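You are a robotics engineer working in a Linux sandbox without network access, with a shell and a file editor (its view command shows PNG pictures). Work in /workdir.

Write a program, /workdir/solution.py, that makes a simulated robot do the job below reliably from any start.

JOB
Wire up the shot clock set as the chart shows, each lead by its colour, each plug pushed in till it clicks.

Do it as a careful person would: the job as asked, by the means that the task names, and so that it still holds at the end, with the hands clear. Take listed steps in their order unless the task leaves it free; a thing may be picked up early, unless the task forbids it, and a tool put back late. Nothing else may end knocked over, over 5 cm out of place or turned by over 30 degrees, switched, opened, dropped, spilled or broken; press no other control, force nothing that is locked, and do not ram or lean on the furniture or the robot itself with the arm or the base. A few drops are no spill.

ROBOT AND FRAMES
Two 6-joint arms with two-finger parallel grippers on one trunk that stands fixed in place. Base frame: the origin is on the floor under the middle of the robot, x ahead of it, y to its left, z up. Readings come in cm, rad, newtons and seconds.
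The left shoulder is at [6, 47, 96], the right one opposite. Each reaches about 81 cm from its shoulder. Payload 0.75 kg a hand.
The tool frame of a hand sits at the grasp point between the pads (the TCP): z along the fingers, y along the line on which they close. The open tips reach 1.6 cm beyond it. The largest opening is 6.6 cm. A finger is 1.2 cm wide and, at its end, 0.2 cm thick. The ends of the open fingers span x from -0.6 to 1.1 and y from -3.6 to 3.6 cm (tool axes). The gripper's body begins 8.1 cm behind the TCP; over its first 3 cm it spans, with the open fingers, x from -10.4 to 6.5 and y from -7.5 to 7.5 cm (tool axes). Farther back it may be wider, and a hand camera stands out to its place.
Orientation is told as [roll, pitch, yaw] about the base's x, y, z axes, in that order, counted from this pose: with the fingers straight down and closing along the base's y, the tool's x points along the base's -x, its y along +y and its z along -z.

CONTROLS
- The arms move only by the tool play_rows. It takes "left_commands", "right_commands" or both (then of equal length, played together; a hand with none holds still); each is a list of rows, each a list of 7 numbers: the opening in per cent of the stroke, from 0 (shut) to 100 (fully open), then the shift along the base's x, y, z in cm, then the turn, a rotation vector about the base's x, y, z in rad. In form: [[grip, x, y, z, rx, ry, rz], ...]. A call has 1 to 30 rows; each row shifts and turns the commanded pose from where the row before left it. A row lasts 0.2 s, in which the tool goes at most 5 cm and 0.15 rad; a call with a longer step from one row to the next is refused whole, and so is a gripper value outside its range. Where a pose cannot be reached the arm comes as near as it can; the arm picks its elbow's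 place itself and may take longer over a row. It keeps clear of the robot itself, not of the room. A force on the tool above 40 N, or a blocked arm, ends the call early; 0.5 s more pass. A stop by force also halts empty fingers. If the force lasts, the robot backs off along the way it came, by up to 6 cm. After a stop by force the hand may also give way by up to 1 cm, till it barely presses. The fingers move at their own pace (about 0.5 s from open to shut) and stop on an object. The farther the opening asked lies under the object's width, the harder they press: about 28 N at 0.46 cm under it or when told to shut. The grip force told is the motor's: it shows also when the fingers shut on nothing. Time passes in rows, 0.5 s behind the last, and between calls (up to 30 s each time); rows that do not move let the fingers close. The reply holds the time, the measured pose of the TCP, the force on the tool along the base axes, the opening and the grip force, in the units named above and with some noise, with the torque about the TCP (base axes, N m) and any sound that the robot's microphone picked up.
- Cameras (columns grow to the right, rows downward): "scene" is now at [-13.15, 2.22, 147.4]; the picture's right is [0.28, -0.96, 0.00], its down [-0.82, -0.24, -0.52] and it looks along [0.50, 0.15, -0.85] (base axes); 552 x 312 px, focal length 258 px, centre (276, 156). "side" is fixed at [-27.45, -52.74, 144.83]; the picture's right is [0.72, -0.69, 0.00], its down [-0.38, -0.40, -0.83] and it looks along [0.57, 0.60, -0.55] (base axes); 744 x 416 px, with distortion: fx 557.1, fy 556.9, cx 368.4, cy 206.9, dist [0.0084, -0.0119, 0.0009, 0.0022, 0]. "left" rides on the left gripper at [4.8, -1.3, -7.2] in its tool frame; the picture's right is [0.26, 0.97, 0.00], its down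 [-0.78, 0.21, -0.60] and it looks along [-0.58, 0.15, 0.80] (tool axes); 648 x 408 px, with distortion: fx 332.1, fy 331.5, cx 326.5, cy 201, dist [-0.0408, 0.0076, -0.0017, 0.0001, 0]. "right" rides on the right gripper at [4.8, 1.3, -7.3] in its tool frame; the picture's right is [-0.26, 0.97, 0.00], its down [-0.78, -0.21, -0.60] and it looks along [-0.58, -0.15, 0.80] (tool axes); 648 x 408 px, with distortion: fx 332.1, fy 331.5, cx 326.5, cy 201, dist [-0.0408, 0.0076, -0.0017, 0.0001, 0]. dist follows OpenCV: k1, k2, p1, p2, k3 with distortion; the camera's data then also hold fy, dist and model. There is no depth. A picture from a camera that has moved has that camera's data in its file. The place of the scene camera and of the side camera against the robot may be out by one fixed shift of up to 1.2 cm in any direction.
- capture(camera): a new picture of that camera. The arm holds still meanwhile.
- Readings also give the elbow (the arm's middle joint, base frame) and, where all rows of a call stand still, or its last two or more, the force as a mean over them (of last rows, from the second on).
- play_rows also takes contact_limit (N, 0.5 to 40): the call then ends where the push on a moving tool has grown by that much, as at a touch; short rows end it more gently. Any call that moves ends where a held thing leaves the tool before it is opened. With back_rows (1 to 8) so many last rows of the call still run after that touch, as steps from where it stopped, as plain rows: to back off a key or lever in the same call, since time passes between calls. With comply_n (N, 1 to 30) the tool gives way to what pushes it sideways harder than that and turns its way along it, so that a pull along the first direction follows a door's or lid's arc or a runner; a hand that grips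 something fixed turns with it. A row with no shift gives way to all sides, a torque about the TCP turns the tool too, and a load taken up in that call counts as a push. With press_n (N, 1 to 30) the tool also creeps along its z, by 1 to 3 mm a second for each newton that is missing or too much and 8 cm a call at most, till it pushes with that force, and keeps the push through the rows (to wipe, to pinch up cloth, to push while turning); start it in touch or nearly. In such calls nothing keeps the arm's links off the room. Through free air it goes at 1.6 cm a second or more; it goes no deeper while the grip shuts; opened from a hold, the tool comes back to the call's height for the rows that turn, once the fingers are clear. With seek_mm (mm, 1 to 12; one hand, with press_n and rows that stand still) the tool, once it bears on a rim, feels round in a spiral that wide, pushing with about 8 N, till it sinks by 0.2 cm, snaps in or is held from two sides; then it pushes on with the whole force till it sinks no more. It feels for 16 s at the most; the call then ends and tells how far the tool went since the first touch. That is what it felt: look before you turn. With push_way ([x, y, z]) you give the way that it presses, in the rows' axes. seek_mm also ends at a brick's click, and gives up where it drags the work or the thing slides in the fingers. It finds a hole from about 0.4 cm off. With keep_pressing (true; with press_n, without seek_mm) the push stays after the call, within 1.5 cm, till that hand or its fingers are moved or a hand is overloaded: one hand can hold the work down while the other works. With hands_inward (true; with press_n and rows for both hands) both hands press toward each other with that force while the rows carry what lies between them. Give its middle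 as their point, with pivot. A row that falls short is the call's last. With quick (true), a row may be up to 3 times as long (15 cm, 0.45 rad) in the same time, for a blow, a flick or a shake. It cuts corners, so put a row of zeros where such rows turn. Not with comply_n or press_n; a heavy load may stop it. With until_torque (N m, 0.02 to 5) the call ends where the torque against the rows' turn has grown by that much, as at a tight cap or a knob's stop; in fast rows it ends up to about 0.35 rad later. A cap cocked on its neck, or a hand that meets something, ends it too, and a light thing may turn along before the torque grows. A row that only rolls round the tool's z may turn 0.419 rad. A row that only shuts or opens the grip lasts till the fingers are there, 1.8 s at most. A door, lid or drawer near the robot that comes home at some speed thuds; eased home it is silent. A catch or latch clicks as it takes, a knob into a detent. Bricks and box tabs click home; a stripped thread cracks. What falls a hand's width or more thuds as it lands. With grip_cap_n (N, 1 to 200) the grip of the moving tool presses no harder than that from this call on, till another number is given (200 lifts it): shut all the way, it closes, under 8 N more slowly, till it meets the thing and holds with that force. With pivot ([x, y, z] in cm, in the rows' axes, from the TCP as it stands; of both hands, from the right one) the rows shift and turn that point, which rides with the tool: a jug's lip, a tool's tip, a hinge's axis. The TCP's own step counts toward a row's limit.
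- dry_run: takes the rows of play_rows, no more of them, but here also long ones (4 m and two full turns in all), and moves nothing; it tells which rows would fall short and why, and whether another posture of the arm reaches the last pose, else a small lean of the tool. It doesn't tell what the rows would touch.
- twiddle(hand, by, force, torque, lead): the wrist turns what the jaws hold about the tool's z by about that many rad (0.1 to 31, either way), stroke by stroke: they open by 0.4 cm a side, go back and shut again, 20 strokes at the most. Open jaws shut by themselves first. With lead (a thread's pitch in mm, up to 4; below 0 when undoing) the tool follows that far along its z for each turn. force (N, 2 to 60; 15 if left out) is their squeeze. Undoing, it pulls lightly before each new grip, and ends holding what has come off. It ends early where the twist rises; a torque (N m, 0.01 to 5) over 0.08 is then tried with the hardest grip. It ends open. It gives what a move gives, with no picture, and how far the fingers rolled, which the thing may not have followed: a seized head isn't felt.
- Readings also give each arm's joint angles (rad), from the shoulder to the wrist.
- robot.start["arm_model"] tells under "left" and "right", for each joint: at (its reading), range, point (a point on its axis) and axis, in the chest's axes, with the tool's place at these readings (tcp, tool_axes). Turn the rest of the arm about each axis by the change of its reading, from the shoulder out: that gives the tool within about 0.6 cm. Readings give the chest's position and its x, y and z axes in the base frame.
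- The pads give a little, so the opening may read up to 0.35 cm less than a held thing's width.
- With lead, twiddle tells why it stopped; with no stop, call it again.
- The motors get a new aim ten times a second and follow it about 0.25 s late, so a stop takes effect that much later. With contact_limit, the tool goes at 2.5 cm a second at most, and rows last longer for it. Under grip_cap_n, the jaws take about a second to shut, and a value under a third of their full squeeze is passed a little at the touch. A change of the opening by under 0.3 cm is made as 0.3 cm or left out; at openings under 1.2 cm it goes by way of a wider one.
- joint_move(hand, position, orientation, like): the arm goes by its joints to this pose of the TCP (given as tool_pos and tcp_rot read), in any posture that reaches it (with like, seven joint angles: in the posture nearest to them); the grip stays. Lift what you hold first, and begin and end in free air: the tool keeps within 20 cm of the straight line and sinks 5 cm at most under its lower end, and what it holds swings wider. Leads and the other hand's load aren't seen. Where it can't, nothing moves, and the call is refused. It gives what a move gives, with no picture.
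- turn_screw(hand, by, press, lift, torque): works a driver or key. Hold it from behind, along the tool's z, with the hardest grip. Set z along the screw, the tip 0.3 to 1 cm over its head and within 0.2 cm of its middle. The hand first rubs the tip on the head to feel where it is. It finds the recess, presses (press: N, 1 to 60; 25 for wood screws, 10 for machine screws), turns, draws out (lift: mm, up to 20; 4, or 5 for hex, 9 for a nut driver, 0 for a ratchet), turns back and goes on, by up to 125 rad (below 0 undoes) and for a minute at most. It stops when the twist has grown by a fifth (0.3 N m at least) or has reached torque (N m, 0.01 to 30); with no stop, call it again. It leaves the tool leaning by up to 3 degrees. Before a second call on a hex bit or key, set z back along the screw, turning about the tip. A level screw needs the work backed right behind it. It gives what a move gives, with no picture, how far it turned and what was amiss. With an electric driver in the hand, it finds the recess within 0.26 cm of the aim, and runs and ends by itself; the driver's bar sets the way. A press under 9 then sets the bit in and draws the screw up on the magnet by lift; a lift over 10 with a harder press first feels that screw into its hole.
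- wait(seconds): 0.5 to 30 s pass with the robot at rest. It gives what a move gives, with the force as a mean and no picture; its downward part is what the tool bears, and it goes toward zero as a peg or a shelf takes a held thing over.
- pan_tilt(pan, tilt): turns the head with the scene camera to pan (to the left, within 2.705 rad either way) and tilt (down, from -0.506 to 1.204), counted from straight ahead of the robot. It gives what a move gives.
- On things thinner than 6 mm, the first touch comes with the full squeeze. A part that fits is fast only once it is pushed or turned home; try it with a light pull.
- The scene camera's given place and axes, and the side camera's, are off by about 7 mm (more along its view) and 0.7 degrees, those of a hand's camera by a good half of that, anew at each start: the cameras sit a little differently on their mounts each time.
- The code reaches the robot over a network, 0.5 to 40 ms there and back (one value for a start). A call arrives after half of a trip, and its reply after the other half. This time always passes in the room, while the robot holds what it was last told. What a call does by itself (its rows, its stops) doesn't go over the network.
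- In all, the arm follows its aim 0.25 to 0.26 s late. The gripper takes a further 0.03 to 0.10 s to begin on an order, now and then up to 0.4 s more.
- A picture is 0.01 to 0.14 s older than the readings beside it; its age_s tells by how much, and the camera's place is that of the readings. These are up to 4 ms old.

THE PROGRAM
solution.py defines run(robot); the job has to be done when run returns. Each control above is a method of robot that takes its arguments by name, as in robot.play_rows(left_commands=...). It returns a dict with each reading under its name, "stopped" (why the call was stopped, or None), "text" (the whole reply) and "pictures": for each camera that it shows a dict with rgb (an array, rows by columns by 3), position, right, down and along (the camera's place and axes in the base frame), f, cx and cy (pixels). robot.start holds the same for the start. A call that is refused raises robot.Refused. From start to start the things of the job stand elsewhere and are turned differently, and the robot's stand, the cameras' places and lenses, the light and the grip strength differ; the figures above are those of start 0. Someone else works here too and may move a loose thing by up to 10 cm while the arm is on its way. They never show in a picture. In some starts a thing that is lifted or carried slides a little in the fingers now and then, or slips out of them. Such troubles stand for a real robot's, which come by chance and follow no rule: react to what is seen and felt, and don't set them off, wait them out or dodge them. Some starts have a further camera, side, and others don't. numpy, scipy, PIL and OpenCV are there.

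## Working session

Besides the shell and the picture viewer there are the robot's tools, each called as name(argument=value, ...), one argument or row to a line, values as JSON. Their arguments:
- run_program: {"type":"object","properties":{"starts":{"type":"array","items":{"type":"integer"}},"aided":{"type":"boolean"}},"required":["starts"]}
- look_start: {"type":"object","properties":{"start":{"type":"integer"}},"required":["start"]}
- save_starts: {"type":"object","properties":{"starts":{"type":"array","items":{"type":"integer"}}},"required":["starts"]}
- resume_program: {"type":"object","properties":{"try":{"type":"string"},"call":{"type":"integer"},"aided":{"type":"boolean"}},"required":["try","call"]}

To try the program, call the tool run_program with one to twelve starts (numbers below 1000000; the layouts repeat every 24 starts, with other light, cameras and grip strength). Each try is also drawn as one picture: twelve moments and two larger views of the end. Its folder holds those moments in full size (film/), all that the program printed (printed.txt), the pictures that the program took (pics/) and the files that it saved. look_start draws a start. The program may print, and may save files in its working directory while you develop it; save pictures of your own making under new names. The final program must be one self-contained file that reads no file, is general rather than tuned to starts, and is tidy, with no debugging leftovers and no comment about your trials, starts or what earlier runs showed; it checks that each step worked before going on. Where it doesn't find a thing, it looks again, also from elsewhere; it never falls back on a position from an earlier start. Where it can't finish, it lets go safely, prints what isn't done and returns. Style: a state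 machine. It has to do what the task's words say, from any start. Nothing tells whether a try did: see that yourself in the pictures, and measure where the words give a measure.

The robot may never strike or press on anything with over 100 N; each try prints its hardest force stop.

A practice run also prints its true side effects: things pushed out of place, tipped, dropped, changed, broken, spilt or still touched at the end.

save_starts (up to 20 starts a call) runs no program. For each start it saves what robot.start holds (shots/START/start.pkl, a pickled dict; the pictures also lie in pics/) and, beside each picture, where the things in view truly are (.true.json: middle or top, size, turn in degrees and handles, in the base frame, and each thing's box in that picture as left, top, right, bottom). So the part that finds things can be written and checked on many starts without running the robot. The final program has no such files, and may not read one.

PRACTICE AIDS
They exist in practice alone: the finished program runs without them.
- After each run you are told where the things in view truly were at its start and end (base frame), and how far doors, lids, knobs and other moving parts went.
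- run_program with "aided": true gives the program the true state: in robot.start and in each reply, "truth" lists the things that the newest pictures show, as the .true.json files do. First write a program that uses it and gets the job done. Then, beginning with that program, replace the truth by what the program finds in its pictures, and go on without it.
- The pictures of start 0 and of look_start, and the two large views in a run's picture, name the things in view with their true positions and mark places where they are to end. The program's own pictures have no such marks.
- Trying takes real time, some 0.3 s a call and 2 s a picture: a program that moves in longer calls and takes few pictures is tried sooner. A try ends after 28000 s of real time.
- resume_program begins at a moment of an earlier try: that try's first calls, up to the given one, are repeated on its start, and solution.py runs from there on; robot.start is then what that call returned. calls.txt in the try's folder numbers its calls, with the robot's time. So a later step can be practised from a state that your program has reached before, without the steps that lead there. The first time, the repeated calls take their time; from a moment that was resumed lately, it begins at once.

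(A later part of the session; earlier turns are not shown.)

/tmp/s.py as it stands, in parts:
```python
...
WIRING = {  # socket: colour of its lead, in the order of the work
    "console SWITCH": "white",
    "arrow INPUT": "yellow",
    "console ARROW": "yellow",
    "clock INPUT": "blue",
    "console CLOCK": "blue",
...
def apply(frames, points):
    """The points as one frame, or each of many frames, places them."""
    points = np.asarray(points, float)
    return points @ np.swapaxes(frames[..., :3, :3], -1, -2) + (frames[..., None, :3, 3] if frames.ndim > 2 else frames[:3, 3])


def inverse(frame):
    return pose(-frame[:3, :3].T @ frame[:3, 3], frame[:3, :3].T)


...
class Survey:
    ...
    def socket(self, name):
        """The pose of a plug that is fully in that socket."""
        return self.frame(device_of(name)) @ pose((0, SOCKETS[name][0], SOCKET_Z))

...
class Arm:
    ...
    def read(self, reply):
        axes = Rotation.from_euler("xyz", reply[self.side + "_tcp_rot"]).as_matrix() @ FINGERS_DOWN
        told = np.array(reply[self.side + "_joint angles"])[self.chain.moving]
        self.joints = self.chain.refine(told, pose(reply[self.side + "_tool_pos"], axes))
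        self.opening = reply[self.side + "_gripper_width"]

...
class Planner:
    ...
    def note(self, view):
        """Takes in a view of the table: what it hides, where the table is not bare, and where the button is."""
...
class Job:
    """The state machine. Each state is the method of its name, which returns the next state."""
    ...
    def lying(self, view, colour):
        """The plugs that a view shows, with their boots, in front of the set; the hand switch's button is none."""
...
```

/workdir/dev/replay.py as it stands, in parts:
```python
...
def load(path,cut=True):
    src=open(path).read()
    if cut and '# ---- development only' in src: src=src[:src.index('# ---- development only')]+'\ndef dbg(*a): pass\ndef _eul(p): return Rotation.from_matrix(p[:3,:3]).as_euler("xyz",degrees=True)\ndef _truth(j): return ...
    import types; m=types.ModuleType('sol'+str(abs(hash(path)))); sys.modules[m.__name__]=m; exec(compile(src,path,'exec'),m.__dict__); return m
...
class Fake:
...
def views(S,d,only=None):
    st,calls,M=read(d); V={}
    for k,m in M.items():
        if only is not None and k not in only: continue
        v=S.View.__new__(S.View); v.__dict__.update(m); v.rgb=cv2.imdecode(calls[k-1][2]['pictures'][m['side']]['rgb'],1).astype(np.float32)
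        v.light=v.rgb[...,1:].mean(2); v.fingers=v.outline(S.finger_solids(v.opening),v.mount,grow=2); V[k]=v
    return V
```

```bash
cd /workdir && cat src/60_room.py src/10_geometry.py
```

```text
# ---------------------------------------------------------------------------- planning

FIXTURES = [((-60, -200, 0), (200, 200, TABLE_Z - 0.8)),  # the table; fingertips may brush it
            ((-60, -70, 0), (17, 70, 84)),  # the robot's deck
            ((-60, 66, 0), (200, 200, 200))]  # the wall at the left
HAND_BODY = [((-2, -7.5, -10.3), (3.3, 7.5, -8)), ((4, -2.8, -9.4), (6.6, 2.8, -7.3)),
             ((-11.5, -2.7, -14.4), (-4, 2.7, -10.2)), ((-3.8, -3.5, -23.5), (3.5, 3.5, -10.3))]
PINCH = np.array([0.305, 0.0, 1.2])  # where a plug's axis is to pass between the pads
BUTTON_Z = 77.2  # the top of the hand switch's button
TWIST = 12  # degrees to each side
STAGING_COST = 4.0  # of laying a plug down and taking it again


def hand_points(opening, hold):
    """Points on the hand and on the plug that it holds, and the room that each of them needs."""
    points = [point for low, high in HAND_BODY
              for point in product(*(np.linspace(a, b, 2 + int((b - a) / 3.5)) for a, b in zip(low, high)))]
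    for z in (1.6, 0.6, -0.5, -2, -3.5, -5, -7):
        flare = min((1.6 - z) / 6.6, 1)
        points += product((-0.2 - 2.7 * flare, 0.3, 0.8 + 2.1 * flare),
                          [side * (opening / 2 + out) for side in (-1, 1) for out in (0, 0.17 + 2.55 * flare)], [z])
    points = np.array(points)
    needs = np.clip(0.15 + 0.07 * (1.6 - points[:, 2]), 0, 0.8)
    if hold is None:
        return points, needs
    plug = apply(hold, [(x, 0, 0) for x in range(-4, 4)])
    return np.vstack([points, plug]), np.r_[needs, np.full(len(plug), PLUG_RADIUS)]


def grip_pose(tilt, roll=0.0, yaw=0.0, along=-1.9):
    """The tool's pose in the frame of the plug that it grips."""
    return pose((along, 0, 0), heading(yaw, 0, roll)) @ pose(axes=hand_axes(0, tilt)) @ pose(-PINCH)


def backed(tools, distance):
    return tools @ pose((0, 0, -distance))


def upright(plug):
    """The plug's pose, turned about its axis till its y lies in the plane of the frame's x and y."""
    return pose(plug[:3, 3], heading(yaw_of(plug), -np.degrees(np.arcsin(plug[2, 0]))))


def runs_under(view, colour, plug):
    """Whether the lead of that colour passes under a lying plug: it shows on both sides of it, but not on it."""
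    lines = apply(upright(plug), [[(x, y, 0) for x in np.arange(-5, 3, 0.15)] for y in (-1.3, 0, 1.3)])
    right, middle, left = sample(colour_score(view.rgb, colour), view.project(lines)).max(1) > 0.6
    return right and left and not middle


def crossing_cost(plug, others):
    """What it costs to take this plug of a lead first, if its cable would then cross a plug that lies beyond it."""
    offsets = others[:, :3, 3] - plug[:3, 3]
    return 2.0 * np.any((offsets[:, 0] > 1.5) & (np.linalg.norm(offsets, axis=1) < 8))


def squared(hold):
    """A held plug's pose in the tool frame, turned about its axis till its y is the way the fingers close."""
    axis = hold[:3, 0]
    across = unit(np.array([0, 1, 0]) - axis * axis[1])
    return pose(hold[:3, 3], np.c_[axis, across, np.cross(axis, across)])


def plugging(socket, hold, depth, roll, offset=(0, 0)):
    """The tool's pose for the held plug's tip to be that deep in a socket."""
    return socket @ pose((depth - PIN_LENGTH, *offset), heading(0, 0, roll)) @ inverse(squared(hold))


TILTS = {30: 0.0, 40: 0.6, 15: 1.2, 0: 2.0}  # of the fingers against the plug: cost
STYLES = np.array(list(product(TILTS, (0, -12, 12, -24, 24), (0, -12, 12, -24, 24),
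                               (-1.9, -1.5, -2.3, -1.1), (3.0, 2.3, 1.8))))  # tilt, roll, yaw, along, opening
GRIPS = np.array([grip_pose(*style[:4]) for style in STYLES])


def kinship(style):
    """How much each style of grip is like this one."""
    return np.exp(-np.square((STYLES - STYLES[style]) / (40, 20, 20, 0.6, 1.2)).sum(1))


@dataclass
class Grasp:
    cost: float
    arm: Arm
    plug: np.ndarray
    style: int
    direct: bool  # whether this arm can plug it in with this grip

    @property
    def tool(self):
        return upright(self.plug) @ GRIPS[self.style]


class Planner:
    """Knows what stands and lies about, and chooses ways, views and grips."""

    def __init__(self, survey):
        self.survey = survey
        self.plugged = set()  # the sockets that have a plug, home or not
        self.button = None
        self.overviews = deque(maxlen=8)

    def solids(self, spare=None):
        """The boxes of the set with its plugs, each as (frame, low corner, high corner)."""
        if not self.survey.placed:
            return []
        return [(self.survey.frame(), *BOARD), (self.survey.frame(), *CHART),
                *((self.survey.frame(device), *box) for device, box in DEVICES.items()),
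                *((self.survey.socket(name), (-5, -0.75, -0.9), (0, 0.75, 0.75)) for name in self.plugged - {spare})]

    def clearance(self, tools, opening, hold=None, spare=None):
        """The room that the hand has to spare at each pose; spare is a socket whose plug does not count."""
        points, needs = hand_points(opening, hold)
        boxes = self.solids(spare) + [(np.eye(4), *box) for box in FIXTURES]
        if self.button is not None:
            boxes.append((pose(self.button), (-1.5, -1.5, -3), (1.5, 1.5, 0.3)))
        result = np.inf
        for frame, low, high in boxes:
            local = apply(inverse(frame) @ tools, points)
            gaps = np.maximum(low - local, local - high)
            distances = np.linalg.norm(gaps.clip(0), axis=-1) + gaps.max(-1).clip(None, 0)
            result = np.minimum(result, (distances - needs).min(-1))
        return result

    def route(self, arm, goal, hold=None):
        """A clear path from the arm's joints to those of the goal."""
        opening = max(arm.opening, arm.grip * arm.STROKE / 100)
        ends = arm.place(np.array([arm.joints, goal]))
        enough = min(1.5, self.clearance(ends, opening, hold).min())
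        best, best_cost = None, np.inf
        for height, back in ((0, 0), *product((83, 89, 96), (0, 5))):
            raised = ends.copy()
            raised[:, 0, 3] -= back
            raised[:, 2, 3] = np.maximum(ends[:, 2, 3], height)
            stops = [arm.joints, *(via for via, moved in zip(arm.posture(raised), np.any(raised != ends, (1, 2)))
                                   if moved and arm.strain(via) < np.inf), goal]
            path = np.vstack([arm.joints, *(arm.chain.sweep(a, b)[1:] for a, b in zip(stops, stops[1:]))])
            room = self.clearance(arm.place(path), opening, hold).min()
            cost = len(path) + 40 * max(enough - room, 0)
            if room > min(0, enough - 0.1) and cost < best_cost:
                best, best_cost = path, cost
        if best is None:
            raise Setback(f"the {arm.side} arm has no clear way")
        return best

    def lowering(self, arm, hold):
        """The path straight down on which a held plug gets as near the table as there is room."""
        tools = np.array([shifted(arm.tool, (0, 0, -drop)) for drop in np.arange(0, 30, 0.5)])
        path = arm.posture(tools)
        free = (self.clearance(tools, 3.0, hold) > 0.9) & (arm.strain(path) < np.inf) & (np.abs(path - arm.joints).max(1) < 1)
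        return np.vstack([arm.joints, arm.joints, path[1:np.argmin(free)]])

    def vantage(self, arm, point, distance, yaw, tilt):
        """The cost and the joints of an easy pose that sees the point between the open fingertips, about that way."""
        eye = arm.mount[:3, 3]
        aimed = eye + distance * unit(FINGERTIP - eye)
        changes = np.array(list(product(range(-45, 46, 15), range(-30, 31, 10), range(-30, 31, 15))))
        tools = np.array([pose(point, heading(yaw + more_yaw, 0, roll) @ hand_axes(0, tilt + more_tilt))
                          for more_yaw, more_tilt, roll in changes]) @ pose(-aimed)
        joints = arm.posture(tools)
        costs = np.square(changes / (30, 17, 20)).sum(1) + 2 * arm.strain(joints) + 0.3 * np.abs(joints[:, 3])
        costs[self.clearance(tools, arm.STROKE) < 1.5] = np.inf
        return costs.min(), joints[costs.argmin()]

    def note(self, view):
        """Takes in a view of the table: what it hides, where the table is not bare, and where the button is."""
        view.hidden = view.fingers | view.outline([apply(frame, box_corners(low, high))
                                                   for frame, low, high in self.solids()[2:]], grow=3)
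        red, _, blue = np.moveaxis(cv2.GaussianBlur(view.rgb, (0, 0), 1), -1, 0)
        wood = ramp((red - blue) / (red + 10), 0.12, 0.25)
        view.clutter = np.max([0.6 * (1 - wood), *(colour_score(view.rgb, colour) for colour in set(WIRING.values()))], 0)
        button = colour_score(view.rgb, "red") * ~view.hidden
        ring = np.array([heading(angle)[:, 0] for angle in range(0, 360, 20)])
        for middle in view.at_height(cv2.connectedComponentsWithStats((button > 0.5).astype(np.uint8))[3], BUTTON_Z)[1:]:
            inner, outer = view.project([middle + 0.55 * ring]), view.project([middle + 1.4 * ring])
            if sample(button, inner).mean() > 0.8 and sample(wood, outer).mean() < 0.2:
                self.button = middle
                dbg('      button', middle)

    def clutter(self, points, views):
        """From 0 where the table is bare to 1, by the last of the views that shows each point."""
        result = np.full(points.shape[:-1], 0.25)
        for view in views:
            pixels = view.project(points)
            shown = view.holds(pixels) & (sample(view.hidden.astype(np.uint8), pixels) == 0)
            result = np.where(shown, sample(view.clutter, pixels), result)
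        return result

    def twist(self, arm, socket, hold):
        """The cost and the middle of the easiest range of rolls in which the arm can push a plug home."""
        rolls, frame = np.arange(-48, 49, 3), self.survey.socket(socket)
        tools = np.array([[plugging(frame, hold, depth, roll) for depth in (-5, -1, PIN_LENGTH + 0.3)] for roll in rolls])
        joints = arm.posture(tools)
        room = self.clearance(backed(tools, 0.3), 1.4, spare=socket).min(1)
        costs = arm.strain(joints, grace=0.09).max(1) + np.where(room > 0, 0.5 * ramp(room, 0.5, 0), np.inf)
        half = TWIST // 3 + 1
        windows = [slice(i - half, i + half + 1) for i in range(half, len(rolls) - half)]
        return min((1.5 * costs[window].max() + (rolls[window].mean() / 30) ** 2
                    + 0.3 * np.ptp(joints[window], axis=(0, 1)).max() ** 2, rolls[window].mean()) for window in windows)

    def grasp(self, arm, plug, view, plugging_costs, penalties):
        """The best way for the arm to grip a lying plug, given the costs by arm and tilt, and a penalty for each style."""
        tilt, roll, yaw, along, opening = STYLES.T
        tools = upright(plug) @ GRIPS
        joints = arm.posture(np.array([tools, backed(tools, 7)]))
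        slack = (opening - 2 * PLUG_RADIUS / np.cos(np.radians(yaw)) - np.abs(np.tan(np.radians(yaw)))) / 2
        directly = np.array([plugging_costs[arm, each] for each in tilt])
        staged = min(plugging_costs.values()) + STAGING_COST + 0.02 * np.abs(tilt - 30)
        costs = (np.minimum(directly, staged) + 1.5 * arm.strain(joints).max(0) + 0.3 * np.ptp(joints, axis=0).max(1) ** 2
                 + 0.2 * np.abs(joints[0, :, 3]) + 1.2 * (roll / 24) ** 2 + 1.5 * (yaw / 24) ** 2
                 + 0.8 * np.abs(along - STYLES[0, 3]) + 2 * ramp(slack, 0.8, 0) ** 2 + penalties)
        costs[slack < 0.1] = np.inf
        itself = view.outline([apply(plug, part) for part in PARTS.values()], grow=2).astype(np.uint8)
        around = apply(upright(plug), [list(product(range(-4, 2), (-2.5, -1.8, 1.8, 2.5), [-0.7]))])
        ground = np.percentile(self.clutter(around, [view]), 25)
        for width in np.unique(opening):
            some = opening == width
            landing = apply(tools[some], [(x, side * y, PINCH[2]) for x in (-0.4, 0.05, 0.55, 1.0) for side in (-1, 1)
                                          for y in np.linspace(0.85, width / 2 + 0.35, 5)])
            landing[..., 2] = plug[2, 3] - 0.2
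            clutter = (self.clutter(landing, [view]) - ground).clip(0) * (sample(itself, view.project(landing)) == 0)
            dip = TABLE_Z - apply(tools[some], np.vstack(finger_solids(width)))[..., 2].min(1)
            room = self.clearance(np.array([backed(tools[some], back) for back in (0, 3.5, 7)]), width).min(0)
            costs[some] += (16 * (width / 2 - 0.5) * clutter.mean(1) + 3 * dip.clip(0)
                            + np.where(room > -0.6, 6 * ramp(room, 0.4, -0.6) ** 2, np.inf))
        style = costs.argmin()
        return Grasp(costs[style], arm, plug, style, directly[style] <= staged[style])

    def spot(self, giver, hold, taker, next_hold, socket):
        """The giver's tool pose that lays the held plug on bare table, where the taker has an easy grip."""
        mouth = self.survey.socket(socket)[:3, 3]
        plugs = np.array([pose((mouth[0] - back, mouth[1] + aside, TABLE_Z + PLUG_RADIUS), axes)
                          for axes in map(heading, range(-60, 61, 20))
                          for back, aside in product(np.arange(7, 27, 1.5), np.arange(-42, 43, 1.5))])
        rolls = np.array([0, -12, 12])
        turns = np.array([pose(axes=heading(0, 0, roll)) for roll in rolls])
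        giving, taking = (plugs[:, None] @ turns @ inverse(squared(held)) for held in (hold, next_hold))
        given, taken = (1.5 * arm.strain(arm.posture(tools)) + 0.5 * (rolls / 12) ** 2
                        for arm, tools in ((giver, giving), (taker, taking)))
        patch = list(product(np.arange(-5, 3.6, 0.5), np.arange(-2.5, 2.6, 0.5), [-0.4]))
        ground = np.hstack([self.clutter(apply(some, patch), self.overviews).mean(1) for some in np.array_split(plugs, 20)])
        costs = (given.min(1) + 2 * taken.min(1) + 15 * ground + (1 - plugs[:, 0, 0])
                 + 0.06 * np.linalg.norm(plugs[:, :3, 3] - mouth + (10, 0, 0), axis=1)
                 + 1.5 * ramp(plugs[:, 0, 3], 40, 31))  # the lead may spring back toward the deck and the table's edge
        order = np.argsort(costs)[:np.isfinite(costs).sum()]
        for first in range(0, len(order), 100):
            some = order[first:first + 100]
            gives, takes = giving[some, given[some].argmin(1)], taking[some, taken[some].argmin(1)]
            room = self.clearance(np.array([gives, takes, backed(gives, 7), backed(takes, 7)]), 3.0).min(0)
            strain = giver.strain(giver.posture(backed(gives, 7))) + taker.strain(taker.posture(backed(takes, 7)))
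            for index in np.flatnonzero((room > 0.3) & (strain < np.inf)):
                dbg('      spot', plugs[some[index], :3, 3], round(yaw_of(plugs[some[index]])), round(costs[some[index]], 2), round(ground[some[index]], 2))
                return gives[index]
        raise Setback("there is no place to lay the plug down")


"""Wires up the shot clock set: seven plugs, each into the socket that the chart gives it.

The hand cameras do all fine work. The printed labels on the set calibrate both arms as they go,
and a model of the plug is fitted to the pictures, on the table and in the fingers.
Lengths are in cm, poses are 4 x 4 matrices, and angles are in rad unless they say degrees.
"""
from collections import Counter, deque
from contextlib import suppress
from dataclasses import dataclass
from enum import Enum, auto
from itertools import product

import cv2
import numpy as np
from scipy.linalg import block_diag
from scipy.optimize import least_squares
from scipy.spatial.transform import Rotation

# ---------------------------------------------------------------------------- the set and its chart
# The set's frame: x = 0 is the mouth of the sockets and x goes into them, y runs to the left from
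# the middle of the devices' board, z is the height over the floor.

TABLE_Z = 73.0
BOARD_Z = 74.0
SOCKET_Z = 77.6
LABEL_X, LABEL_Z = 0.05, 75.795
SOCKETS = {  # name: (y, label, width of the label)
    "horn INPUT": (33.0, "INPUT", 3.89),
    "clock HORN": (21.5, "HORN", 3.93),
    "clock INPUT": (12.5, "INPUT", 3.89),
    "console ARROW": (2.5, "ARROW", 3.89),
    "console DATA": (-3.5, "DATA", 3.72),
    "console CLOCK": (-9.5, "CLOCK", 3.915),
    "console SWITCH": (-15.5, "SWITCH", 3.88),
    "arrow INPUT": (-30.0, "INPUT", 3.89),
}
DEVICES = {  # name: (low corner, high corner)
    "horn": ((0, 27.5, BOARD_Z), (9, 38.5, 85.5)),
    "clock": ((0, 9, BOARD_Z), (9, 25, 87.5)),
    "console": ((0, -19, BOARD_Z), (9.5, 6, 81)),
    "arrow": ((0, -38, BOARD_Z), (9, -22, 85.5)),
}
BOARD = ((-1.2, -40, TABLE_Z), (10.8, 40, BOARD_Z))
CHART = ((13, -35, TABLE_Z), (35, 25, 108))
WIRING = {  # socket: colour of its lead, in the order of the work
    "console SWITCH": "white",
    "arrow INPUT": "yellow",
    "console ARROW": "yellow",
    "clock INPUT": "blue",
    "console CLOCK": "blue",
    "clock HORN": "red",
    "horn INPUT": "red",
}

# A plug's frame: x runs toward the tip, from the shoulder where the pin leaves the barrel.
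# Each part is a list of (x, radius).
PIN = [(0.0, 0.3175), (2.85, 0.3175), (3.0, 0.18)]
BARREL = [(0.0, 0.757), (-2.75, 0.757), (-3.0, 0.54)]
BOOT = [(-3.0, 0.42), (-4.0, 0.29)]
CABLE = [(-4.0, 0.25), (-4.8, 0.25)]
PIN_LENGTH = PIN[-1][0]
PLUG_RADIUS = 0.7


def device_of(socket):
    return socket.split()[0]


# ---------------------------------------------------------------------------- poses

def turn(vector):
    return cv2.Rodrigues(np.asarray(vector, float))[0]


def turn_vector(matrix):
    return Rotation.from_matrix(matrix).as_rotvec()


def pose(position=(0, 0, 0), axes=np.eye(3)):
    result = np.eye(4)
    result[:3, :3], result[:3, 3] = axes, position
    return result


def apply(frames, points):
    """The points as one frame, or each of many frames, places them."""
    points = np.asarray(points, float)
    return points @ np.swapaxes(frames[..., :3, :3], -1, -2) + (frames[..., None, :3, 3] if frames.ndim > 2 else frames[:3, 3])


def inverse(frame):
    return pose(-frame[:3, :3].T @ frame[:3, 3], frame[:3, :3].T)


def nudged(frame, step):
    """The frame shifted by step[:3] and turned about its own origin by step[3:]."""
    return pose(frame[:3, 3] + step[:3], turn(step[3:]) @ frame[:3, :3])


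def shifted(frame, shift):
    return pose(frame[:3, 3] + shift, frame[:3, :3])


def difference(goal, frame):
    """The step for which nudged(frame, step) is the goal."""
    return np.r_[goal[:3, 3] - frame[:3, 3], turn_vector(goal[:3, :3] @ frame[:3, :3].T)]


def heading(yaw, pitch=0.0, roll=0.0):
    """Axes from degrees; a positive pitch lowers x."""
    return Rotation.from_euler("xyz", [roll, pitch, yaw], degrees=True).as_matrix()


def yaw_of(frame):
    return float(np.degrees(np.arctan2(frame[1, 0], frame[0, 0])))


def unit(vectors):
    return vectors / (np.linalg.norm(vectors, axis=-1, keepdims=True) + 1e-12)


def cross_matrix(v):
    return np.array([[0, -v[2], v[1]], [v[2], 0, -v[0]], [-v[1], v[0], 0]])


def soften(errors, knee=2.0):
    """Residuals whose squares grow only slowly past the knee, so that outliers count for little."""
    return np.sign(errors) * knee * np.sqrt(np.log1p((errors / knee) ** 2))


FINGERS_DOWN = np.diag([-1.0, 1.0, -1.0])


def hand_axes(yaw, tilt):
    """The tool's axes for a camera that looks toward yaw, with the fingertips tilted that way."""
    return heading(yaw, -tilt) @ FINGERS_DOWN
```

```bash
cd /workdir && cat src/40_plug.py; cat dev/t9.py dev/red.py dev/exp12.py dev/debug.py dev/final.py dev/ed.py
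```

```text
# ---------------------------------------------------------------------------- plugs in the picture

def ramp(values, zero, one):
    return np.clip((values - zero) / (one - zero), 0, 1)


def closed(image, size):
    """The image with its dark gaps of less than that size filled in."""
    return cv2.morphologyEx(image, cv2.MORPH_CLOSE, cv2.getStructuringElement(cv2.MORPH_ELLIPSE, (size, size)))


def colour_score(rgb, colour):
    """About 1 where a pixel has a lead's colour, about 0 on wood and on dark things."""
    red, green, blue = np.moveaxis(cv2.GaussianBlur(rgb, (0, 0), 0.7), -1, 0)
    if colour == "red":
        return ramp((red - np.maximum(green, blue)) / (red + 12), 0.28, 0.48)
    if colour == "blue":
        return ramp((blue - red) / (blue + 15), 0.16, 0.38)
    if colour == "yellow":
        depth = (np.minimum(green, red) - blue) / (green + 10)
        matt = ramp(depth, 0.41, 0.6) * ramp(green / (red + 1), 0.55, 0.7)
        glossy = ramp(depth, 0.2, 0.3) * ramp((green - blue) / (np.abs(red - blue) + 1), 0.74, 0.84)
        return np.maximum(matt, np.minimum(glossy, closed(matt, 21)))
    least, most = np.minimum(np.minimum(red, green), blue), np.maximum(np.maximum(red, green), blue)
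    return ramp(least / max(np.percentile(green, 97), 100), 0.45, 0.75) * ramp((most - least) / (most + 10), 0.33, 0.2)


def other_leads(view, colour):
    """Where a view shows coloured leads other than this one; they may hang in front of its plug."""
    scores = [colour_score(view.rgb, other) for other in set(WIRING.values()) - {colour, "white"}]
    return cv2.dilate((np.max(scores, 0) > 0.8).astype(np.uint8), np.ones((5, 5))) > 0


def lathe(profile, sides):
    angles = (np.arange(sides) + 0.5) * 2 * np.pi / sides
    return np.array([(x, radius * np.cos(a), radius * np.sin(a)) for x, radius in profile for a in angles])


PARTS = {"pin": lathe(PIN, 16), "barrel": lathe(BARREL, 8), "boot": lathe(BOOT, 12), "cable": lathe(CABLE, 12)}
# Places in a plug's picture, as (weight of its colour, weight of darkness, places along it, places across it).
PROBES = [(1.0, 0.0, np.linspace(-2.2, -0.25, 5), (-0.5, 0, 0.5)),
          (-0.4, 0.0, (-2.5, -1.5, -0.5), (-1.15, 1.15)),
          (-0.5, 0.0, (1.2, 1.7, 2.2, 2.7), (0,)),
          (-0.3, 0.4, (-3.25, -3.45, -3.65), (-0.15, 0.15)),
          (0.3, 0.0, (-4.3, -4.7), (0,))]
RESTS = [(0.7, 0), (1.7, 0), (1.6, 18), (1.1, -12)]  # how a plug may lie: the height of its middle, and its pitch
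BOOT_MIDDLE = (-3.5, 0, 0)
LYING_SPREAD = np.array([0.5, 0.5, 0.4, 0.4, 0.09, 0.15])
HELD_SPREAD = np.array([0.25, 0.06, 0.25, 0.4, 0.1, 0.03])
PLUGGED_SPREAD = np.array([0.3, 0.05, 0.03, 0.4, 0.03, 0.03])
SLIPS = np.array([pose((x - 2, 0, z), heading(0, pitch)) @ pose((2, 0, 0))
                  for x, z, pitch in product(np.arange(-12, 13) / 10, np.arange(-10, 11) / 10, range(-24, 25, 4))])
STRAYS = np.array([pose((x - 2, y, z), heading(0, pitch)) @ pose((2, 0, 0)) for x, y, z, pitch
                   in product(np.arange(-8, 9) / 7, np.arange(-12, 13) / 10, np.arange(-2, 3) / 2, (-8, 0, 8))])
DEPTHS = np.array([pose((x, 0, 0)) for x in np.arange(-2.5, 0.4, 0.05)])


class Sight:
    """A view made ready for finding plugs of one colour; camera is its pose in the frame of the plugs."""

    def __init__(self, view, camera, colour, hidden):
        self.view, self.camera, self.hidden = view, camera, hidden.astype(np.uint8)
        self.colour = colour_score(view.rgb, colour)
        self.dark = ramp(cv2.GaussianBlur(view.rgb.max(2), (0, 0), 0.7), 90, 20)
        self.plain = cv2.GaussianBlur(np.sqrt(view.rgb + 4), (0, 0), 0.7) / 2

    def project(self, points):
        return self.view.project(points, self.camera)

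    def shows(self, pixels):
        return self.view.holds(pixels) & (sample(self.hidden, pixels) == 0)

    def contour(self, plug):
        """The outline of each part of a plug, as its points, their pixels and the outward normals there."""
        eye, covered, result = apply(inverse(plug), self.camera[:3, 3])[0], [], {}
        for name in sorted(PARTS, key=lambda name: max(PARTS[name][:, 0].min() - eye, eye - PARTS[name][:, 0].max())):
            corners = PARTS[name]
            flat = self.project(apply(plug, corners)).astype(np.float32)
            order = cv2.convexHull(flat, returnPoints=False)[:, 0]
            points, normals = [], []
            for a, b in zip(order, np.roll(order, -1)):
                count = max(1, round(np.linalg.norm(flat[b] - flat[a]) / 2))
                points += [corners[a] + (corners[b] - corners[a]) * (i + 0.5) / count for i in range(count)]
                normals += [unit(flat[b] - flat[a])[::-1] * (1, -1)] * count
            points, normals = np.array(points), np.array(normals)
            pixels = self.project(apply(plug, points))
            outer = points[:, 0] > CABLE[0][0] - 0.01
            outer &= [all(cv2.pointPolygonTest(hull, pixel, True) < -1.5 for hull in covered) for pixel in map(tuple, pixels)]
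            if outer.any():
                result[name] = points[outer], pixels[outer], normals[outer]
            covered.append(flat[order])
        return result

    def likeness(self, origins, axes):
        """How well the colours suit a plug at each origin that points along its axis."""
        scores = np.dstack([self.colour, self.dark]) * (1 - self.hidden[..., None])
        sides = unit(np.cross(axes, origins - self.camera[:3, 3]))
        merit = 0
        for *weights, alongs, acrosses in PROBES:
            along, across = np.array(list(product(alongs, acrosses))).T[..., None]
            points = origins[:, None] + along * axes[:, None] + across * sides[:, None]
            pixels = self.project(points)
            merit = merit + (sample(scores, pixels) * self.view.holds(pixels)[..., None]).mean(1) @ weights
        return merit

    def boot(self, plug):
        """How clearly the black boot shows behind the barrel."""
        pixels = self.project(apply(plug, [(x, 0, 0) for x in np.linspace(-3.9, -3.2, 8)]))[None]
        return np.sort(sample(self.dark * (1 - self.colour), pixels) * self.shows(pixels))[0, -3:].mean()

    def sharpness(self, guess, plugs):
        """How much of the outline lies on edges, for each of many poses near the guess."""
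        points, _, normals = (np.vstack(column)[::2] for column in zip(*self.contour(guess).values()))
        pixels = self.project(apply(plugs, points))
        change = sample(self.plain, pixels + 2 * normals) - sample(self.plain, pixels - 2 * normals)
        shown = self.shows(pixels)
        return (np.tanh(np.linalg.norm(change, axis=2)) * shown).sum(1) / (shown.sum(1) + 5)


def fit_plug(sights, guess, spread, rough=True):
    """Fits the plug's outline to the sights. spread tells how far off the guess may be, in its own axes.

    Gives the pose, and the share of the outline behind the pin that was found there.
    """
    def placed(step):
        return guess @ pose(step[:3], turn(step[3:] * (0, 1, 1)) @ turn(step[3:] * (1, 0, 0)))

    step = np.zeros(6)
    for reach in (8, 5, 3, 2, 2) if rough else (3, 3, 2, 2):
        pairs = []
        for sight in sights:
            images = {"barrel": sight.colour, "boot": 2 * sight.dark} if reach > 3 else dict.fromkeys(PARTS, sight.plain)
            for name, (points, pixels, normals) in sight.contour(placed(step)).items():
                shown = sight.shows(pixels[None])[0]
                if name in images and shown.any():
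                    edges, found = find_edges(images[name], pixels[shown], normals[shown], reach, 0.2)
                    pairs.append((name, sight, points[shown], normals[shown], edges, found))

        def misses(change, without=None):
            frame = placed(change)
            return np.concatenate([[]] + [((sight.project(apply(frame, points)) - edges) * normals).sum(1)[found]
                                          for name, sight, points, normals, edges, found in pairs if name != without])

        step = least_squares(lambda change: np.r_[soften(misses(change) * 4 / reach, 1.0) / 2, change / spread], step).x
    expected = sum(len(points) for name, _, points, *_ in pairs if name != "pin")
    return placed(step), np.sum(np.abs(misses(step, "pin")) < 1) / max(expected, 20)


def is_near(plug, other, distance):
    """Whether both ends of two barrels are that near each other."""
    ends = [(0, 0, 0), (-3, 0, 0)]
    return np.abs(apply(inverse(plug) @ other, ends) - ends).max() < distance


def find_lying(sight):
    """The poses of the plugs that lie on the table."""
    view = sight.view
    stripe = 0.5 * view.focal[0] / (view.pose[2, 3] - TABLE_Z)  # the width of a barrel's gloss
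    sight.colour = closed(sight.colour, 2 * round(stripe / 2) + 1)
    thickness = cv2.distanceTransform((sight.colour > 0.5) & (1 - sight.hidden), cv2.DIST_L2, 5)
    rows, columns = np.nonzero(thickness > 2.5)
    if not len(rows):
        return []
    pixels = np.c_[columns, rows]
    places = view.at_height(pixels, BOARD_Z)
    depth = (places - view.pose[:3, 3]) @ view.pose[:3, 2]
    radius = thickness[rows, columns] * depth / view.focal[0]
    thick = np.flatnonzero((radius > 0.4) & (radius < 1.5) & (depth < 50))
    chosen = thick[np.unique(np.round(5 * places[thick]), axis=0, return_index=True)[1][:3000]]
    if not len(chosen):
        return []
    places, middles = places[chosen], [view.at_height(pixels[chosen], TABLE_Z + height) for height, _ in RESTS]
    ways = np.array([[heading(yaw, pitch) for yaw in range(0, 360, 8)] for _, pitch in RESTS])
    merit = np.array([[sight.likeness(points + 1.5 * axis, axis[None]) for axis in axes]
                      for points, axes in zip(middles, ways[..., 0])])
    plugs = []
    while merit.max() > 0.85:
        _, way, place = np.unravel_index(merit.argmax(), merit.shape)
        here = (np.abs((places - places[place]) @ ways[0, way]) < (2.2, 1.0, 9)).all(1)
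        plug, least = None, 0.6
        for rest, (_, pitch) in enumerate(RESTS):
            local = merit[rest] * here
            way, place = np.unravel_index(local.argmax(), local.shape)
            if local.max() > 0.85 and least < 0.9:
                fit, share = fit_plug([sight], pose(middles[rest][place], ways[rest, way]) @ pose((1.5, 0, 0)), LYING_SPREAD)
                dbg('      cand', round(local.max(), 2), rest, round(share, 2), fit[:3, 3], _eul(fit))
                if share > least + 0.1 * (pitch != 0):
                    plug, least = fit, share + 0.02
        if plug is not None and all(np.linalg.norm(apply(plug - other, BOOT_MIDDLE)) > 0.9 for other in plugs):
            plugs.append(plug)
        merit[..., here] = 0
    return plugs


def find_near(sight, guess, steps, spread):
    """The pose of a plug that is at the guess or about one of the steps from it, or None."""
    plugs = guess @ steps
    likeness = sight.likeness(plugs[:, :3, 3], plugs[:, :3, 0])
    merit = np.hstack([sight.sharpness(guess, some) for some in np.array_split(plugs, 8)]) + 0.25 * likeness
    ends = apply(steps, [(2, 0, 0), (-4, 0, 0)])
    best, best_share = fit_plug([sight], guess, spread, rough=False)
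    best_share += 0.05
    dbg('      near', round(likeness.max(), 2), apply(inverse(guess), best[:3, 3]), round(best_share, 2))
    for _ in range(8):
        index = merit.argmax()
        plug, share = fit_plug([sight], plugs[index], spread, rough=False)
        if share > best_share:
            dbg('        or', round(merit[index], 2), apply(inverse(guess), plug[:3, 3]), round(share, 2))
            best, best_share = plug, share
        merit[np.abs(ends - ends[index]).max((1, 2)) < 0.25] = 0
    return best if likeness.max() > 0.3 and best_share > 0.55 else None
import sys,re,glob,time; sys.path.insert(0,'dev')
from replay import *
open('/tmp/s.py','w').write(''.join(open(f).read() for f in sorted(glob.glob('src/*.py')))+'\n# ---- development only')
S=load('/tmp/s.py'); d='runs/036_start157'
J=S.Job(Fake(d)); v=views(S,d,{255})[255]
J.calibration.placed=True; J.calibration.frame=lambda device=None: v.frame
J.planner.note(v); v.clutter*=0; J.planner.clutter=lambda p,vs: np.zeros(p.shape[:-1])
print([ (p[:3,3],S.apply(S.inverse(J.calibration.socket('clock INPUT'))@p,(-1.5,0,0))) for p in J.lying(v,'red')])
J.socket='clock HORN'; J.choose_taker(); J.planner.plugged={'clock INPUT'}
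for x,yaw in((-2.3,78),(-3.5,80),(-5,90),(-6.5,90),(-6,0),(-8,0),(-5,45)):
    print(x,yaw,[round(float(J.planner.grasp(J.arms[0],J.calibration.socket('clock INPUT')@S.pose((x,y,73.7-77.6),S.heading(yaw))@S.pose((1.5,0,0)),v,J.costs,0.0).cost),1) for y in(-6,-4,-2,0,2,4,6,8,10,14)])
import glob,re,sys
R=[]
for f in sorted(glob.glob('runs/029*/log.txt')+glob.glob('runs/03[3-9]*/log.txt')+glob.glob('runs/04*/log.txt')):
    if len(sys.argv)>1 and f[5:8]<sys.argv[1]: continue
    out=[]
    for l in open(f):
        if ' GRASP ' in l: s=' '.join(l.split()[2:4]); side=l.split()[4][0]
        if 'replan' in l: c=l.split()[2]
        m=re.match(r'#(\d+)     plug \[(.*)\] \[(.*)\]',l)
        if m and s in('clock HORN','horn INPUT')+(('clock INPUT','console CLOCK') if len(sys.argv)>2 else ()): p=list(map(float,m[2].split())); out.append('%s(%.0f,%.0f,%.1f|%.0f c%.1f)'%('r' if 'orn' in s.lower() else 'b',*p,float(m[3].split()[2]),float(c)))
    k=int(f.split('start')[1].split('/')[0]); R.append((k%24,k,' '.join(out)))
for r in sorted(R): print(*r)

Job.choose = lambda self: State.DONE if self.calibration.trusted or self.surveys > 3 else State.LOCATE


# ---- development only
import pickle as _pk, time as _tm, resource as _rs
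np.set_printoptions(precision=2, suppress=True, linewidth=200)
_LOG = open('log.txt', 'w'); _OUT = open('calls.stream', 'wb')
_N = [0]; _TRUTH = []; _T0 = _tm.time()
def _truth(job):
    dev = {'horn': 'game horn', 'clock': 'shot clock', 'console': 'game console', 'arrow': 'possession arrow'}[device_of(job.socket)]
    m = job.calibration.socket(job.socket)[:3, 3]
    return ' '.join('%s%s/%s' % (t['name'][:6], t['centre'], t.get('yaw') if 'plug' not in t['name'] else t.get('tilt')) for t in _TRUTH if dev[-5:] in t['name'] or (t['name'] == job.colour + ' plug' and np.linalg.norm(t['centre'] - m) < 7))
def dbg(*a): print('#%d' % _N[0], *a, file=_LOG, flush=True)
def _eul(p): return Rotation.from_matrix(p[:3, :3]).as_euler('xyz', degrees=True)
def _put(*a): _pk.dump(a, _OUT); _OUT.flush()
def _stream(path):
    f = open(path, 'rb')
    while True:
        try: yield _pk.load(f)
        except Exception: return
class _Spy:
    def __init__(s, r):
        s.r = r; s.start = r.start; s.Refused = r.Refused; s.upto = 0
        if 'RESUME' in globals():
            g = _stream('/workdir/runs/%s/calls.stream' % RESUME[0]); s.start = next(g)[1]; s.old = (x[1] for x in g if x[0] == 'call'); s.upto = RESUME[1]
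        _put('start', s.start)
    def __getattr__(s, n):
        def f(**k):
            _N[0] += 1
            if _N[0] <= s.upto:
                c = next(s.old); assert c[0] == n, (_N[0], c[0], n); _put('call', c); e = dict(c[2])
                if 'refused' in e: raise s.Refused(e['refused'])
                e['pictures'] = {c: {**p, 'rgb': cv2.imdecode(p['rgb'], 1)} for c, p in e['pictures'].items()}
                return e
            try: d = getattr(s.r, n)(**k)
            except s.Refused as x:
                _put('call', (n, k, {'refused': str(x)})); dbg('REFUSED', n, x); raise
            e = dict(d)
            if 'pictures' in e: e['pictures'] = {c: {**p, 'rgb': cv2.imencode('.png', np.ascontiguousarray(p['rgb']))[1]} for c, p in e['pictures'].items()}
            _put('call', (n, k, e))
            if d.get('truth'): _TRUTH[:] = d['truth']
            if d.get('heard'): dbg('HEARD', d['heard'])
            if d.get('stopped'): dbg('STOPPED', d['stopped'])
            if _N[0] % 100 == 0: dbg('MEM', _rs.getrusage(0).ru_maxrss // 1024, 'real', round(_tm.time() - _T0), 'cpu', round(_tm.process_time()), 'sim', d.get('time_s'))
            return d
        return f
_look = Arm.look
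def _spy_look(a):
    v = _look(a)
    _put('view', _N[0], dict({n: x for n, x in v.__dict__.items() if n in ('pose', 'focal', 'centre', 'dist', 'size', 'joints')}, mount=a.mount, opening=a.opening, frame=a.survey.frame(), side=a.side))
    return v
Arm.look = _spy_look
_run = run
def run(robot):
    try: _run(_Spy(robot))
    except Exception:
        import traceback; dbg(traceback.format_exc()); raise
    finally:
        dbg('END real', round(_tm.time() - _T0), 'cpu', round(_tm.process_time()), 'MEM', _rs.getrusage(0).ru_maxrss // 1024)
import glob,ast,re,collections
src=''.join(open(f).read() for f in sorted(glob.glob('/workdir/src/[1-8]*.py')))
src='\n'.join(l for l in src.split('\n') if 'dbg(' not in l).rstrip('\n')+'\n'
tree=ast.parse(src)
open('/workdir/solution.py','w').write(src)
words=collections.Counter(re.findall(r'[A-Za-z_]\w*',src))
names=set()
for n in ast.walk(tree):
    if isinstance(n,(ast.FunctionDef,ast.ClassDef)): names.add(n.name)
    if isinstance(n,ast.Name) and isinstance(n.ctx,ast.Store): names.add(n.id)
    if isinstance(n,ast.Attribute) and isinstance(n.ctx,ast.Store): names.add(n.attr)
    if isinstance(n,ast.alias): names.add(n.asname or n.name)
print('used once:',sorted(n for n in names if words[n]<2))
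for f in ast.walk(tree):
    if isinstance(f,ast.FunctionDef):
        st={n.id for n in ast.walk(f) if isinstance(n,ast.Name) and isinstance(n.ctx,ast.Store)}|{a.arg for a in f.args.args}
        ld={n.id for n in ast.walk(f) if isinstance(n,ast.Name) and isinstance(n.ctx,ast.Load)}
        if st-ld-{'_','self'}: print('unused in',f.name,st-ld-{'_','self'})
L=src.split('\n'); print(len(L),'lines; over 130:',[(i+1,len(l)) for i,l in enumerate(L) if len(l)>130])
def edit(p,*pairs):
    p='/workdir/src/'+p; s=open(p).read()
    for a,b in pairs:
        assert s.count(a)==1,(p,a,s.count(a))
        s=s.replace(a,b)
    open(p,'w').write(s)
def swap(p,start,end,new):
    p='/workdir/src/'+p; s=open(p).read(); assert s.count(start)==1,(start,s.count(start)); a=s.index(start); b=s.index(end,a+1)
    open(p,'w').write(s[:a]+new+s[b:])
```

```bash
cd /workdir && cat dev/replay.py; grep -n -A3 "SCOUT" runs/036_start157/log.txt | cut -c1-160 | head -40; nproc; ls -d runs/03[3-6]* | wc -l; df -h . | tail -1
```

```text
import pickle,sys,importlib.util,numpy as np,cv2,os
sys.path.insert(0,'/workdir')
np.set_printoptions(precision=2,suppress=True,linewidth=220)
def load(path,cut=True):
    src=open(path).read()
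    if cut and '# ---- development only' in src: src=src[:src.index('# ---- development only')]+'\ndef dbg(*a): pass\ndef _eul(p): return Rotation.from_matrix(p[:3,:3]).as_euler("xyz",degrees=True)\ndef _truth(j): return ""\n'
    import types; m=types.ModuleType('sol'+str(abs(hash(path)))); sys.modules[m.__name__]=m; exec(compile(src,path,'exec'),m.__dict__); return m
def read(d):
    if os.path.exists(d+'/calls.pkl'): return (*pickle.load(open(d+'/calls.pkl','rb')),pickle.load(open(d+'/views.pkl','rb')) if os.path.exists(d+'/views.pkl') else {})
    f=open(d+'/calls.stream','rb'); st=pickle.load(f)[1]; calls=[]; V={}
    while True:
        try: x=pickle.load(f)
        except Exception: return st,calls,V
        if x[0]=='call': calls.append(x[1])
        else: V[x[1]]=x[2]
class Fake:
    class Refused(Exception): pass
    def __init__(s,d): s.start,s.calls,_=read(d); s.i=0
    def __getattr__(s,n):
        def f(**k):
            m,kk,e=s.calls[s.i]; s.i+=1; assert m==n,(s.i,m,n)
            e=dict(e)
            if 'pictures' in e: e['pictures']={c:{**p,'rgb':cv2.imdecode(p['rgb'],1)} for c,p in e['pictures'].items()}
            return e
        return f
def overlay(S,view,camera,img=None,sc=4,col=(0,255,0),hid=None):
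    c=S.Sight(view,camera,'red',view.fingers if hid is None else hid).contour(np.eye(4)); allp=np.vstack([v[1] for v in c.values()]+[view.project([[0,0,0]],camera)])
    mid=((allp.min(0)+allp.max(0))/2).round().astype(int); h=max(45,int(np.ptp(allp,axis=0).max()/2+12)); sc=360/(2*h)
    M=np.array([[-sc,0,180+sc*mid[0]],[0,-sc,180+sc*mid[1]]])
    im=cv2.warpAffine(view.rgb[...,::-1].astype(np.uint8),M,(360,360),flags=cv2.INTER_CUBIC)
    for p in allp[:-1]: cv2.circle(im,tuple((16*(M@[*p,1])).round().astype(int)),12,col,-1,cv2.LINE_AA,4)
    return im
def sheet(ims,cols,out='/workdir/dev/a.png'):
    ims=list(ims)
    while len(ims)%cols: ims.append(ims[0]*0)
    cv2.imwrite(out,np.vstack([np.hstack(ims[j:j+cols]) for j in range(0,len(ims),cols)]))
def views(S,d,only=None):
    st,calls,M=read(d); V={}
    for k,m in M.items():
        if only is not None and k not in only: continue
        v=S.View.__new__(S.View); v.__dict__.update(m); v.rgb=cv2.imdecode(calls[k-1][2]['pictures'][m['side']]['rgb'],1).astype(np.float32)
        v.light=v.rgb[...,1:].mean(2); v.fingers=v.outline(S.finger_solids(v.opening),v.mount,grow=2); V[k]=v
    return V
60:#27 SCOUT console SWITCH right
61-#28     follow right 11 [ 48.  30.  94. -26.  40.  70.] miss [0.02 0.09 0.09] [ 0.05  0.02 -0.24  0.09  0.19  0.22]
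62-#29     labels {'console ARROW': 1, 'console DATA': 4, 'console CLOCK': 4, 'console SWITCH': 7, 'arrow INPUT': 5} [51.59  1.25 -0.03] [0.12 0.11 1.24] [ 0.1 
63-#29 GRASP console SWITCH right
--
184:#87 SCOUT arrow INPUT left
185-#87       spot [36.17 -0.27 73.7 ] 0 5.2 0.15
186-#88     follow left 14 [47. 44. 50. 27. 95. 45.] miss [0.13 0.06 0.36] [-0.25 -0.23 -0.18  0.34  0.2  -0.14]
187-#89       button [33.35 -6.71 77.2 ]
--
258:#116 SCOUT arrow INPUT left
259-#117     follow left 21 [ -0. -23. 115.   1.  87.  -1.] miss [-0.02  0.27 -0.87] [ 0.27  0.78  1.01 -1.09 -0.71  0.56]
260-#118     follow right 15 [ 32.  17. 117. -28.  25.  59.] miss [-0.2  -0.32 -0.15] [-0.06 -0.06  0.4  -0.48  0.33  0.61]
261-#119     labels {'console SWITCH': 3, 'arrow INPUT': 6} [51.52  1.2  -0.05] [0.12 0.24 1.22] [ 0.1  0.1  0.3 -2.2  1.5 -2.3] [-0.   -0.    0.    0.    0.28 
--
378:#169 SCOUT console ARROW right
379-#170     follow right 21 [ -1. -22. 114.   1.  88.  -0.] miss [-0.14 -0.29 -0.85] [ 0.55 -0.38  1.96 -1.49 -1.87  0.38]
380-#171     follow left 22 [ 57.  45.  66. -27.  57.  69.] miss [ 0.16 -0.05  0.15] [-0.25 -0.13 -0.1   0.44 -0.31 -0.18]
381-#172     labels {'clock HORN': 5, 'console ARROW': 6, 'console DATA': 4, 'console SWITCH': 3} [51.55  1.17 -0.05] [0.13 0.27 1.23] [-0.2  0.1 -0.1  2.4  0.7
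--
557:#253 SCOUT clock INPUT left
558-#254     follow left 13 [ 50.  31.  93. -30.  42.  69.] miss [ 0.18  0.29 -0.04] [-0.34  0.01  0.04 -0.05  0.13 -0.  ]
559-#255     labels {'horn INPUT': 5, 'clock INPUT': 6, 'console DATA': 1} [51.68  1.08 -0.05] [0.13 0.13 1.18] [-0.2  0.1 -0.1  2.5  0.8 -1.5] [-0.    0.    0.
560-#255 GRASP clock INPUT left
--
662:#309 SCOUT console CLOCK left
663-#309       spot [42.79  4.06 73.7 ] 20 2.42 0.0
664-#310     follow left 13 [38. 43. 51. 28. 91. 49.] miss [-0.3   0.04 -0.35] [ 0.2  -0.05  0.76 -0.12 -0.09  0.28]
665-#311       cand 1.36 0 0.93 [33.26 28.   73.94] [-12.93  -0.9  100.4 ]
--
706:#334 SCOUT console CLOCK left
707-#335     follow left 20 [ -1. -24. 117.   1.  86.  -1.] miss [ 0.17  0.17 -0.38] [ 0.66  1.28 -0.32 -1.28  0.34  0.87]
708-#336     follow right 21 [ 53.  40.  77. -24.  49.  70.] miss [ 0.43 -0.21  0.47] [-0.6  -0.44 -0.16  0.46 -0.   -0.74]
709-#337     labels {'console DATA': 4, 'console CLOCK': 6, 'console SWITCH': 3, 'arrow INPUT': 4} [51.73  1.09 -0.04] [0.12 0.11 1.15] [ 0.1  0.   0.3 -1.9  1.
--
829:#398 SCOUT clock HORN left
830-#399     follow left 13 [ 41.  21. 110. -33.  33.  66.] miss [ 0.05 -0.13  0.02] [-0.16 -0.03 -0.01  0.65 -0.54 -0.76]
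831-#400 MEM 223 real 1716 cpu 126 sim None
832-#400     labels {'horn INPUT': 3, 'clock HORN': 5, 'console ARROW': 1} [51.76  1.12 -0.06] [0.14 0.12 1.11] [-0.3  0.  -0.1  2.5  0.8 -1.5] [-0.    0.    0.
2
44
/dev/vda        252G  7.0G   75G   9% /
```

```bash
cd /workdir && cat > dev/t10.py <<'E'
import sys,re,glob,time; sys.path.insert(0,'dev')
from replay import *
open('/tmp/s.py','w').write(''.join(open(f).read() for f in sorted(glob.glob('src/*.py')))+'\n# ---- development only')
S=load('/tmp/s.py')
for d in sorted(glob.glob(sys.argv[1])):
    want={}; s=None; done=[]
    for l in open(d+'/log.txt'):
        w=l.split()
        if len(w)>3 and w[1]=='SCOUT': s=' '.join(w[2:4])
        elif len(w)>3 and w[1]=='RELEASE': done.append(' '.join(w[2:4]))
        elif len(w)>1 and w[1]=='GRASP': s=None
        elif s and len(w)>1 and w[1]=='labels': want[int(w[0][1:])]=(s,set(done))
    J=S.Job(Fake(d)); V=views(S,d,set(want)); out=[]
    for k,(s,done) in want.items():
        v=V[k]; J.calibration.placed=True; J.calibration.frame=lambda device=None: v.frame
        J.planner.plugged=done; J.planner.note(v)
        for c in {c for n,c in S.WIRING.items() if n not in done}:
            for p in J.lying(v,c):
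                m=S.apply(S.inverse(J.calibration.socket(s))@p,(-1.5,0,0))
                if m[0]>-8 and abs(m[1])<9: out.append('#%d %s: %s %s'%(k,s,c,m))
    print(d,int(d.split('start')[1])%24,out,flush=True)
E
(timeout 560 python3 dev/t10.py 'runs/03[34]*' > /tmp/a.txt 2>&1 &) ; timeout 560 python3 dev/t10.py 'runs/03[56]*'; sleep 5; cat /tmp/a.txt
```

```text
runs/035_start150 6 []
runs/035_start151 7 []
runs/035_start153 9 []
runs/035_start154 10 []
runs/035_start155 11 []
runs/035_start156 12 []
runs/035_start169 1 []
runs/035_start182 14 []
runs/035_start193 1 []
runs/035_start217 1 []
runs/036_start157 13 ['#255 clock INPUT: red [-2.24  0.49 -3.8 ]', '#400 clock HORN: red [-2.26 -8.39 -4.03]']
runs/036_start160 16 []
runs/036_start161 17 ['#29 console SWITCH: white [-6.76 -1.15 -3.55]']
runs/036_start164 20 []
runs/036_start165 21 []
runs/036_start166 22 ['#169 arrow INPUT: yellow [-7.42 -6.66 -3.73]', '#222 arrow INPUT: yellow [-4.52 -0.61 -3.55]']
runs/036_start167 23 []
runs/036_start175 7 []
runs/036_start176 8 []
runs/036_start177 9 []
runs/036_start179 11 []
runs/036_start180 12 []
runs/033_start133 13 []
runs/033_start134 14 ['#265 clock INPUT: yellow [-2.21  5.15 -3.71]', '#397 clock HORN: yellow [-2.5  -3.67 -3.5 ]']
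runs/033_start135 15 ['#229 clock INPUT: red [-2.47  6.84 -3.67]', '#372 clock HORN: red [-2.33 -2.03 -3.92]']
runs/033_start136 16 []
runs/033_start137 17 ['#29 console SWITCH: white [-6.77 -1.18 -3.72]']
runs/033_start138 18 []
runs/033_start139 19 []
runs/033_start140 20 []
runs/033_start141 21 []
runs/033_start142 22 []
runs/033_start143 23 []
runs/033_start144 0 []
runs/034_start145 1 []
runs/034_start147 3 []
runs/034_start148 4 []
```

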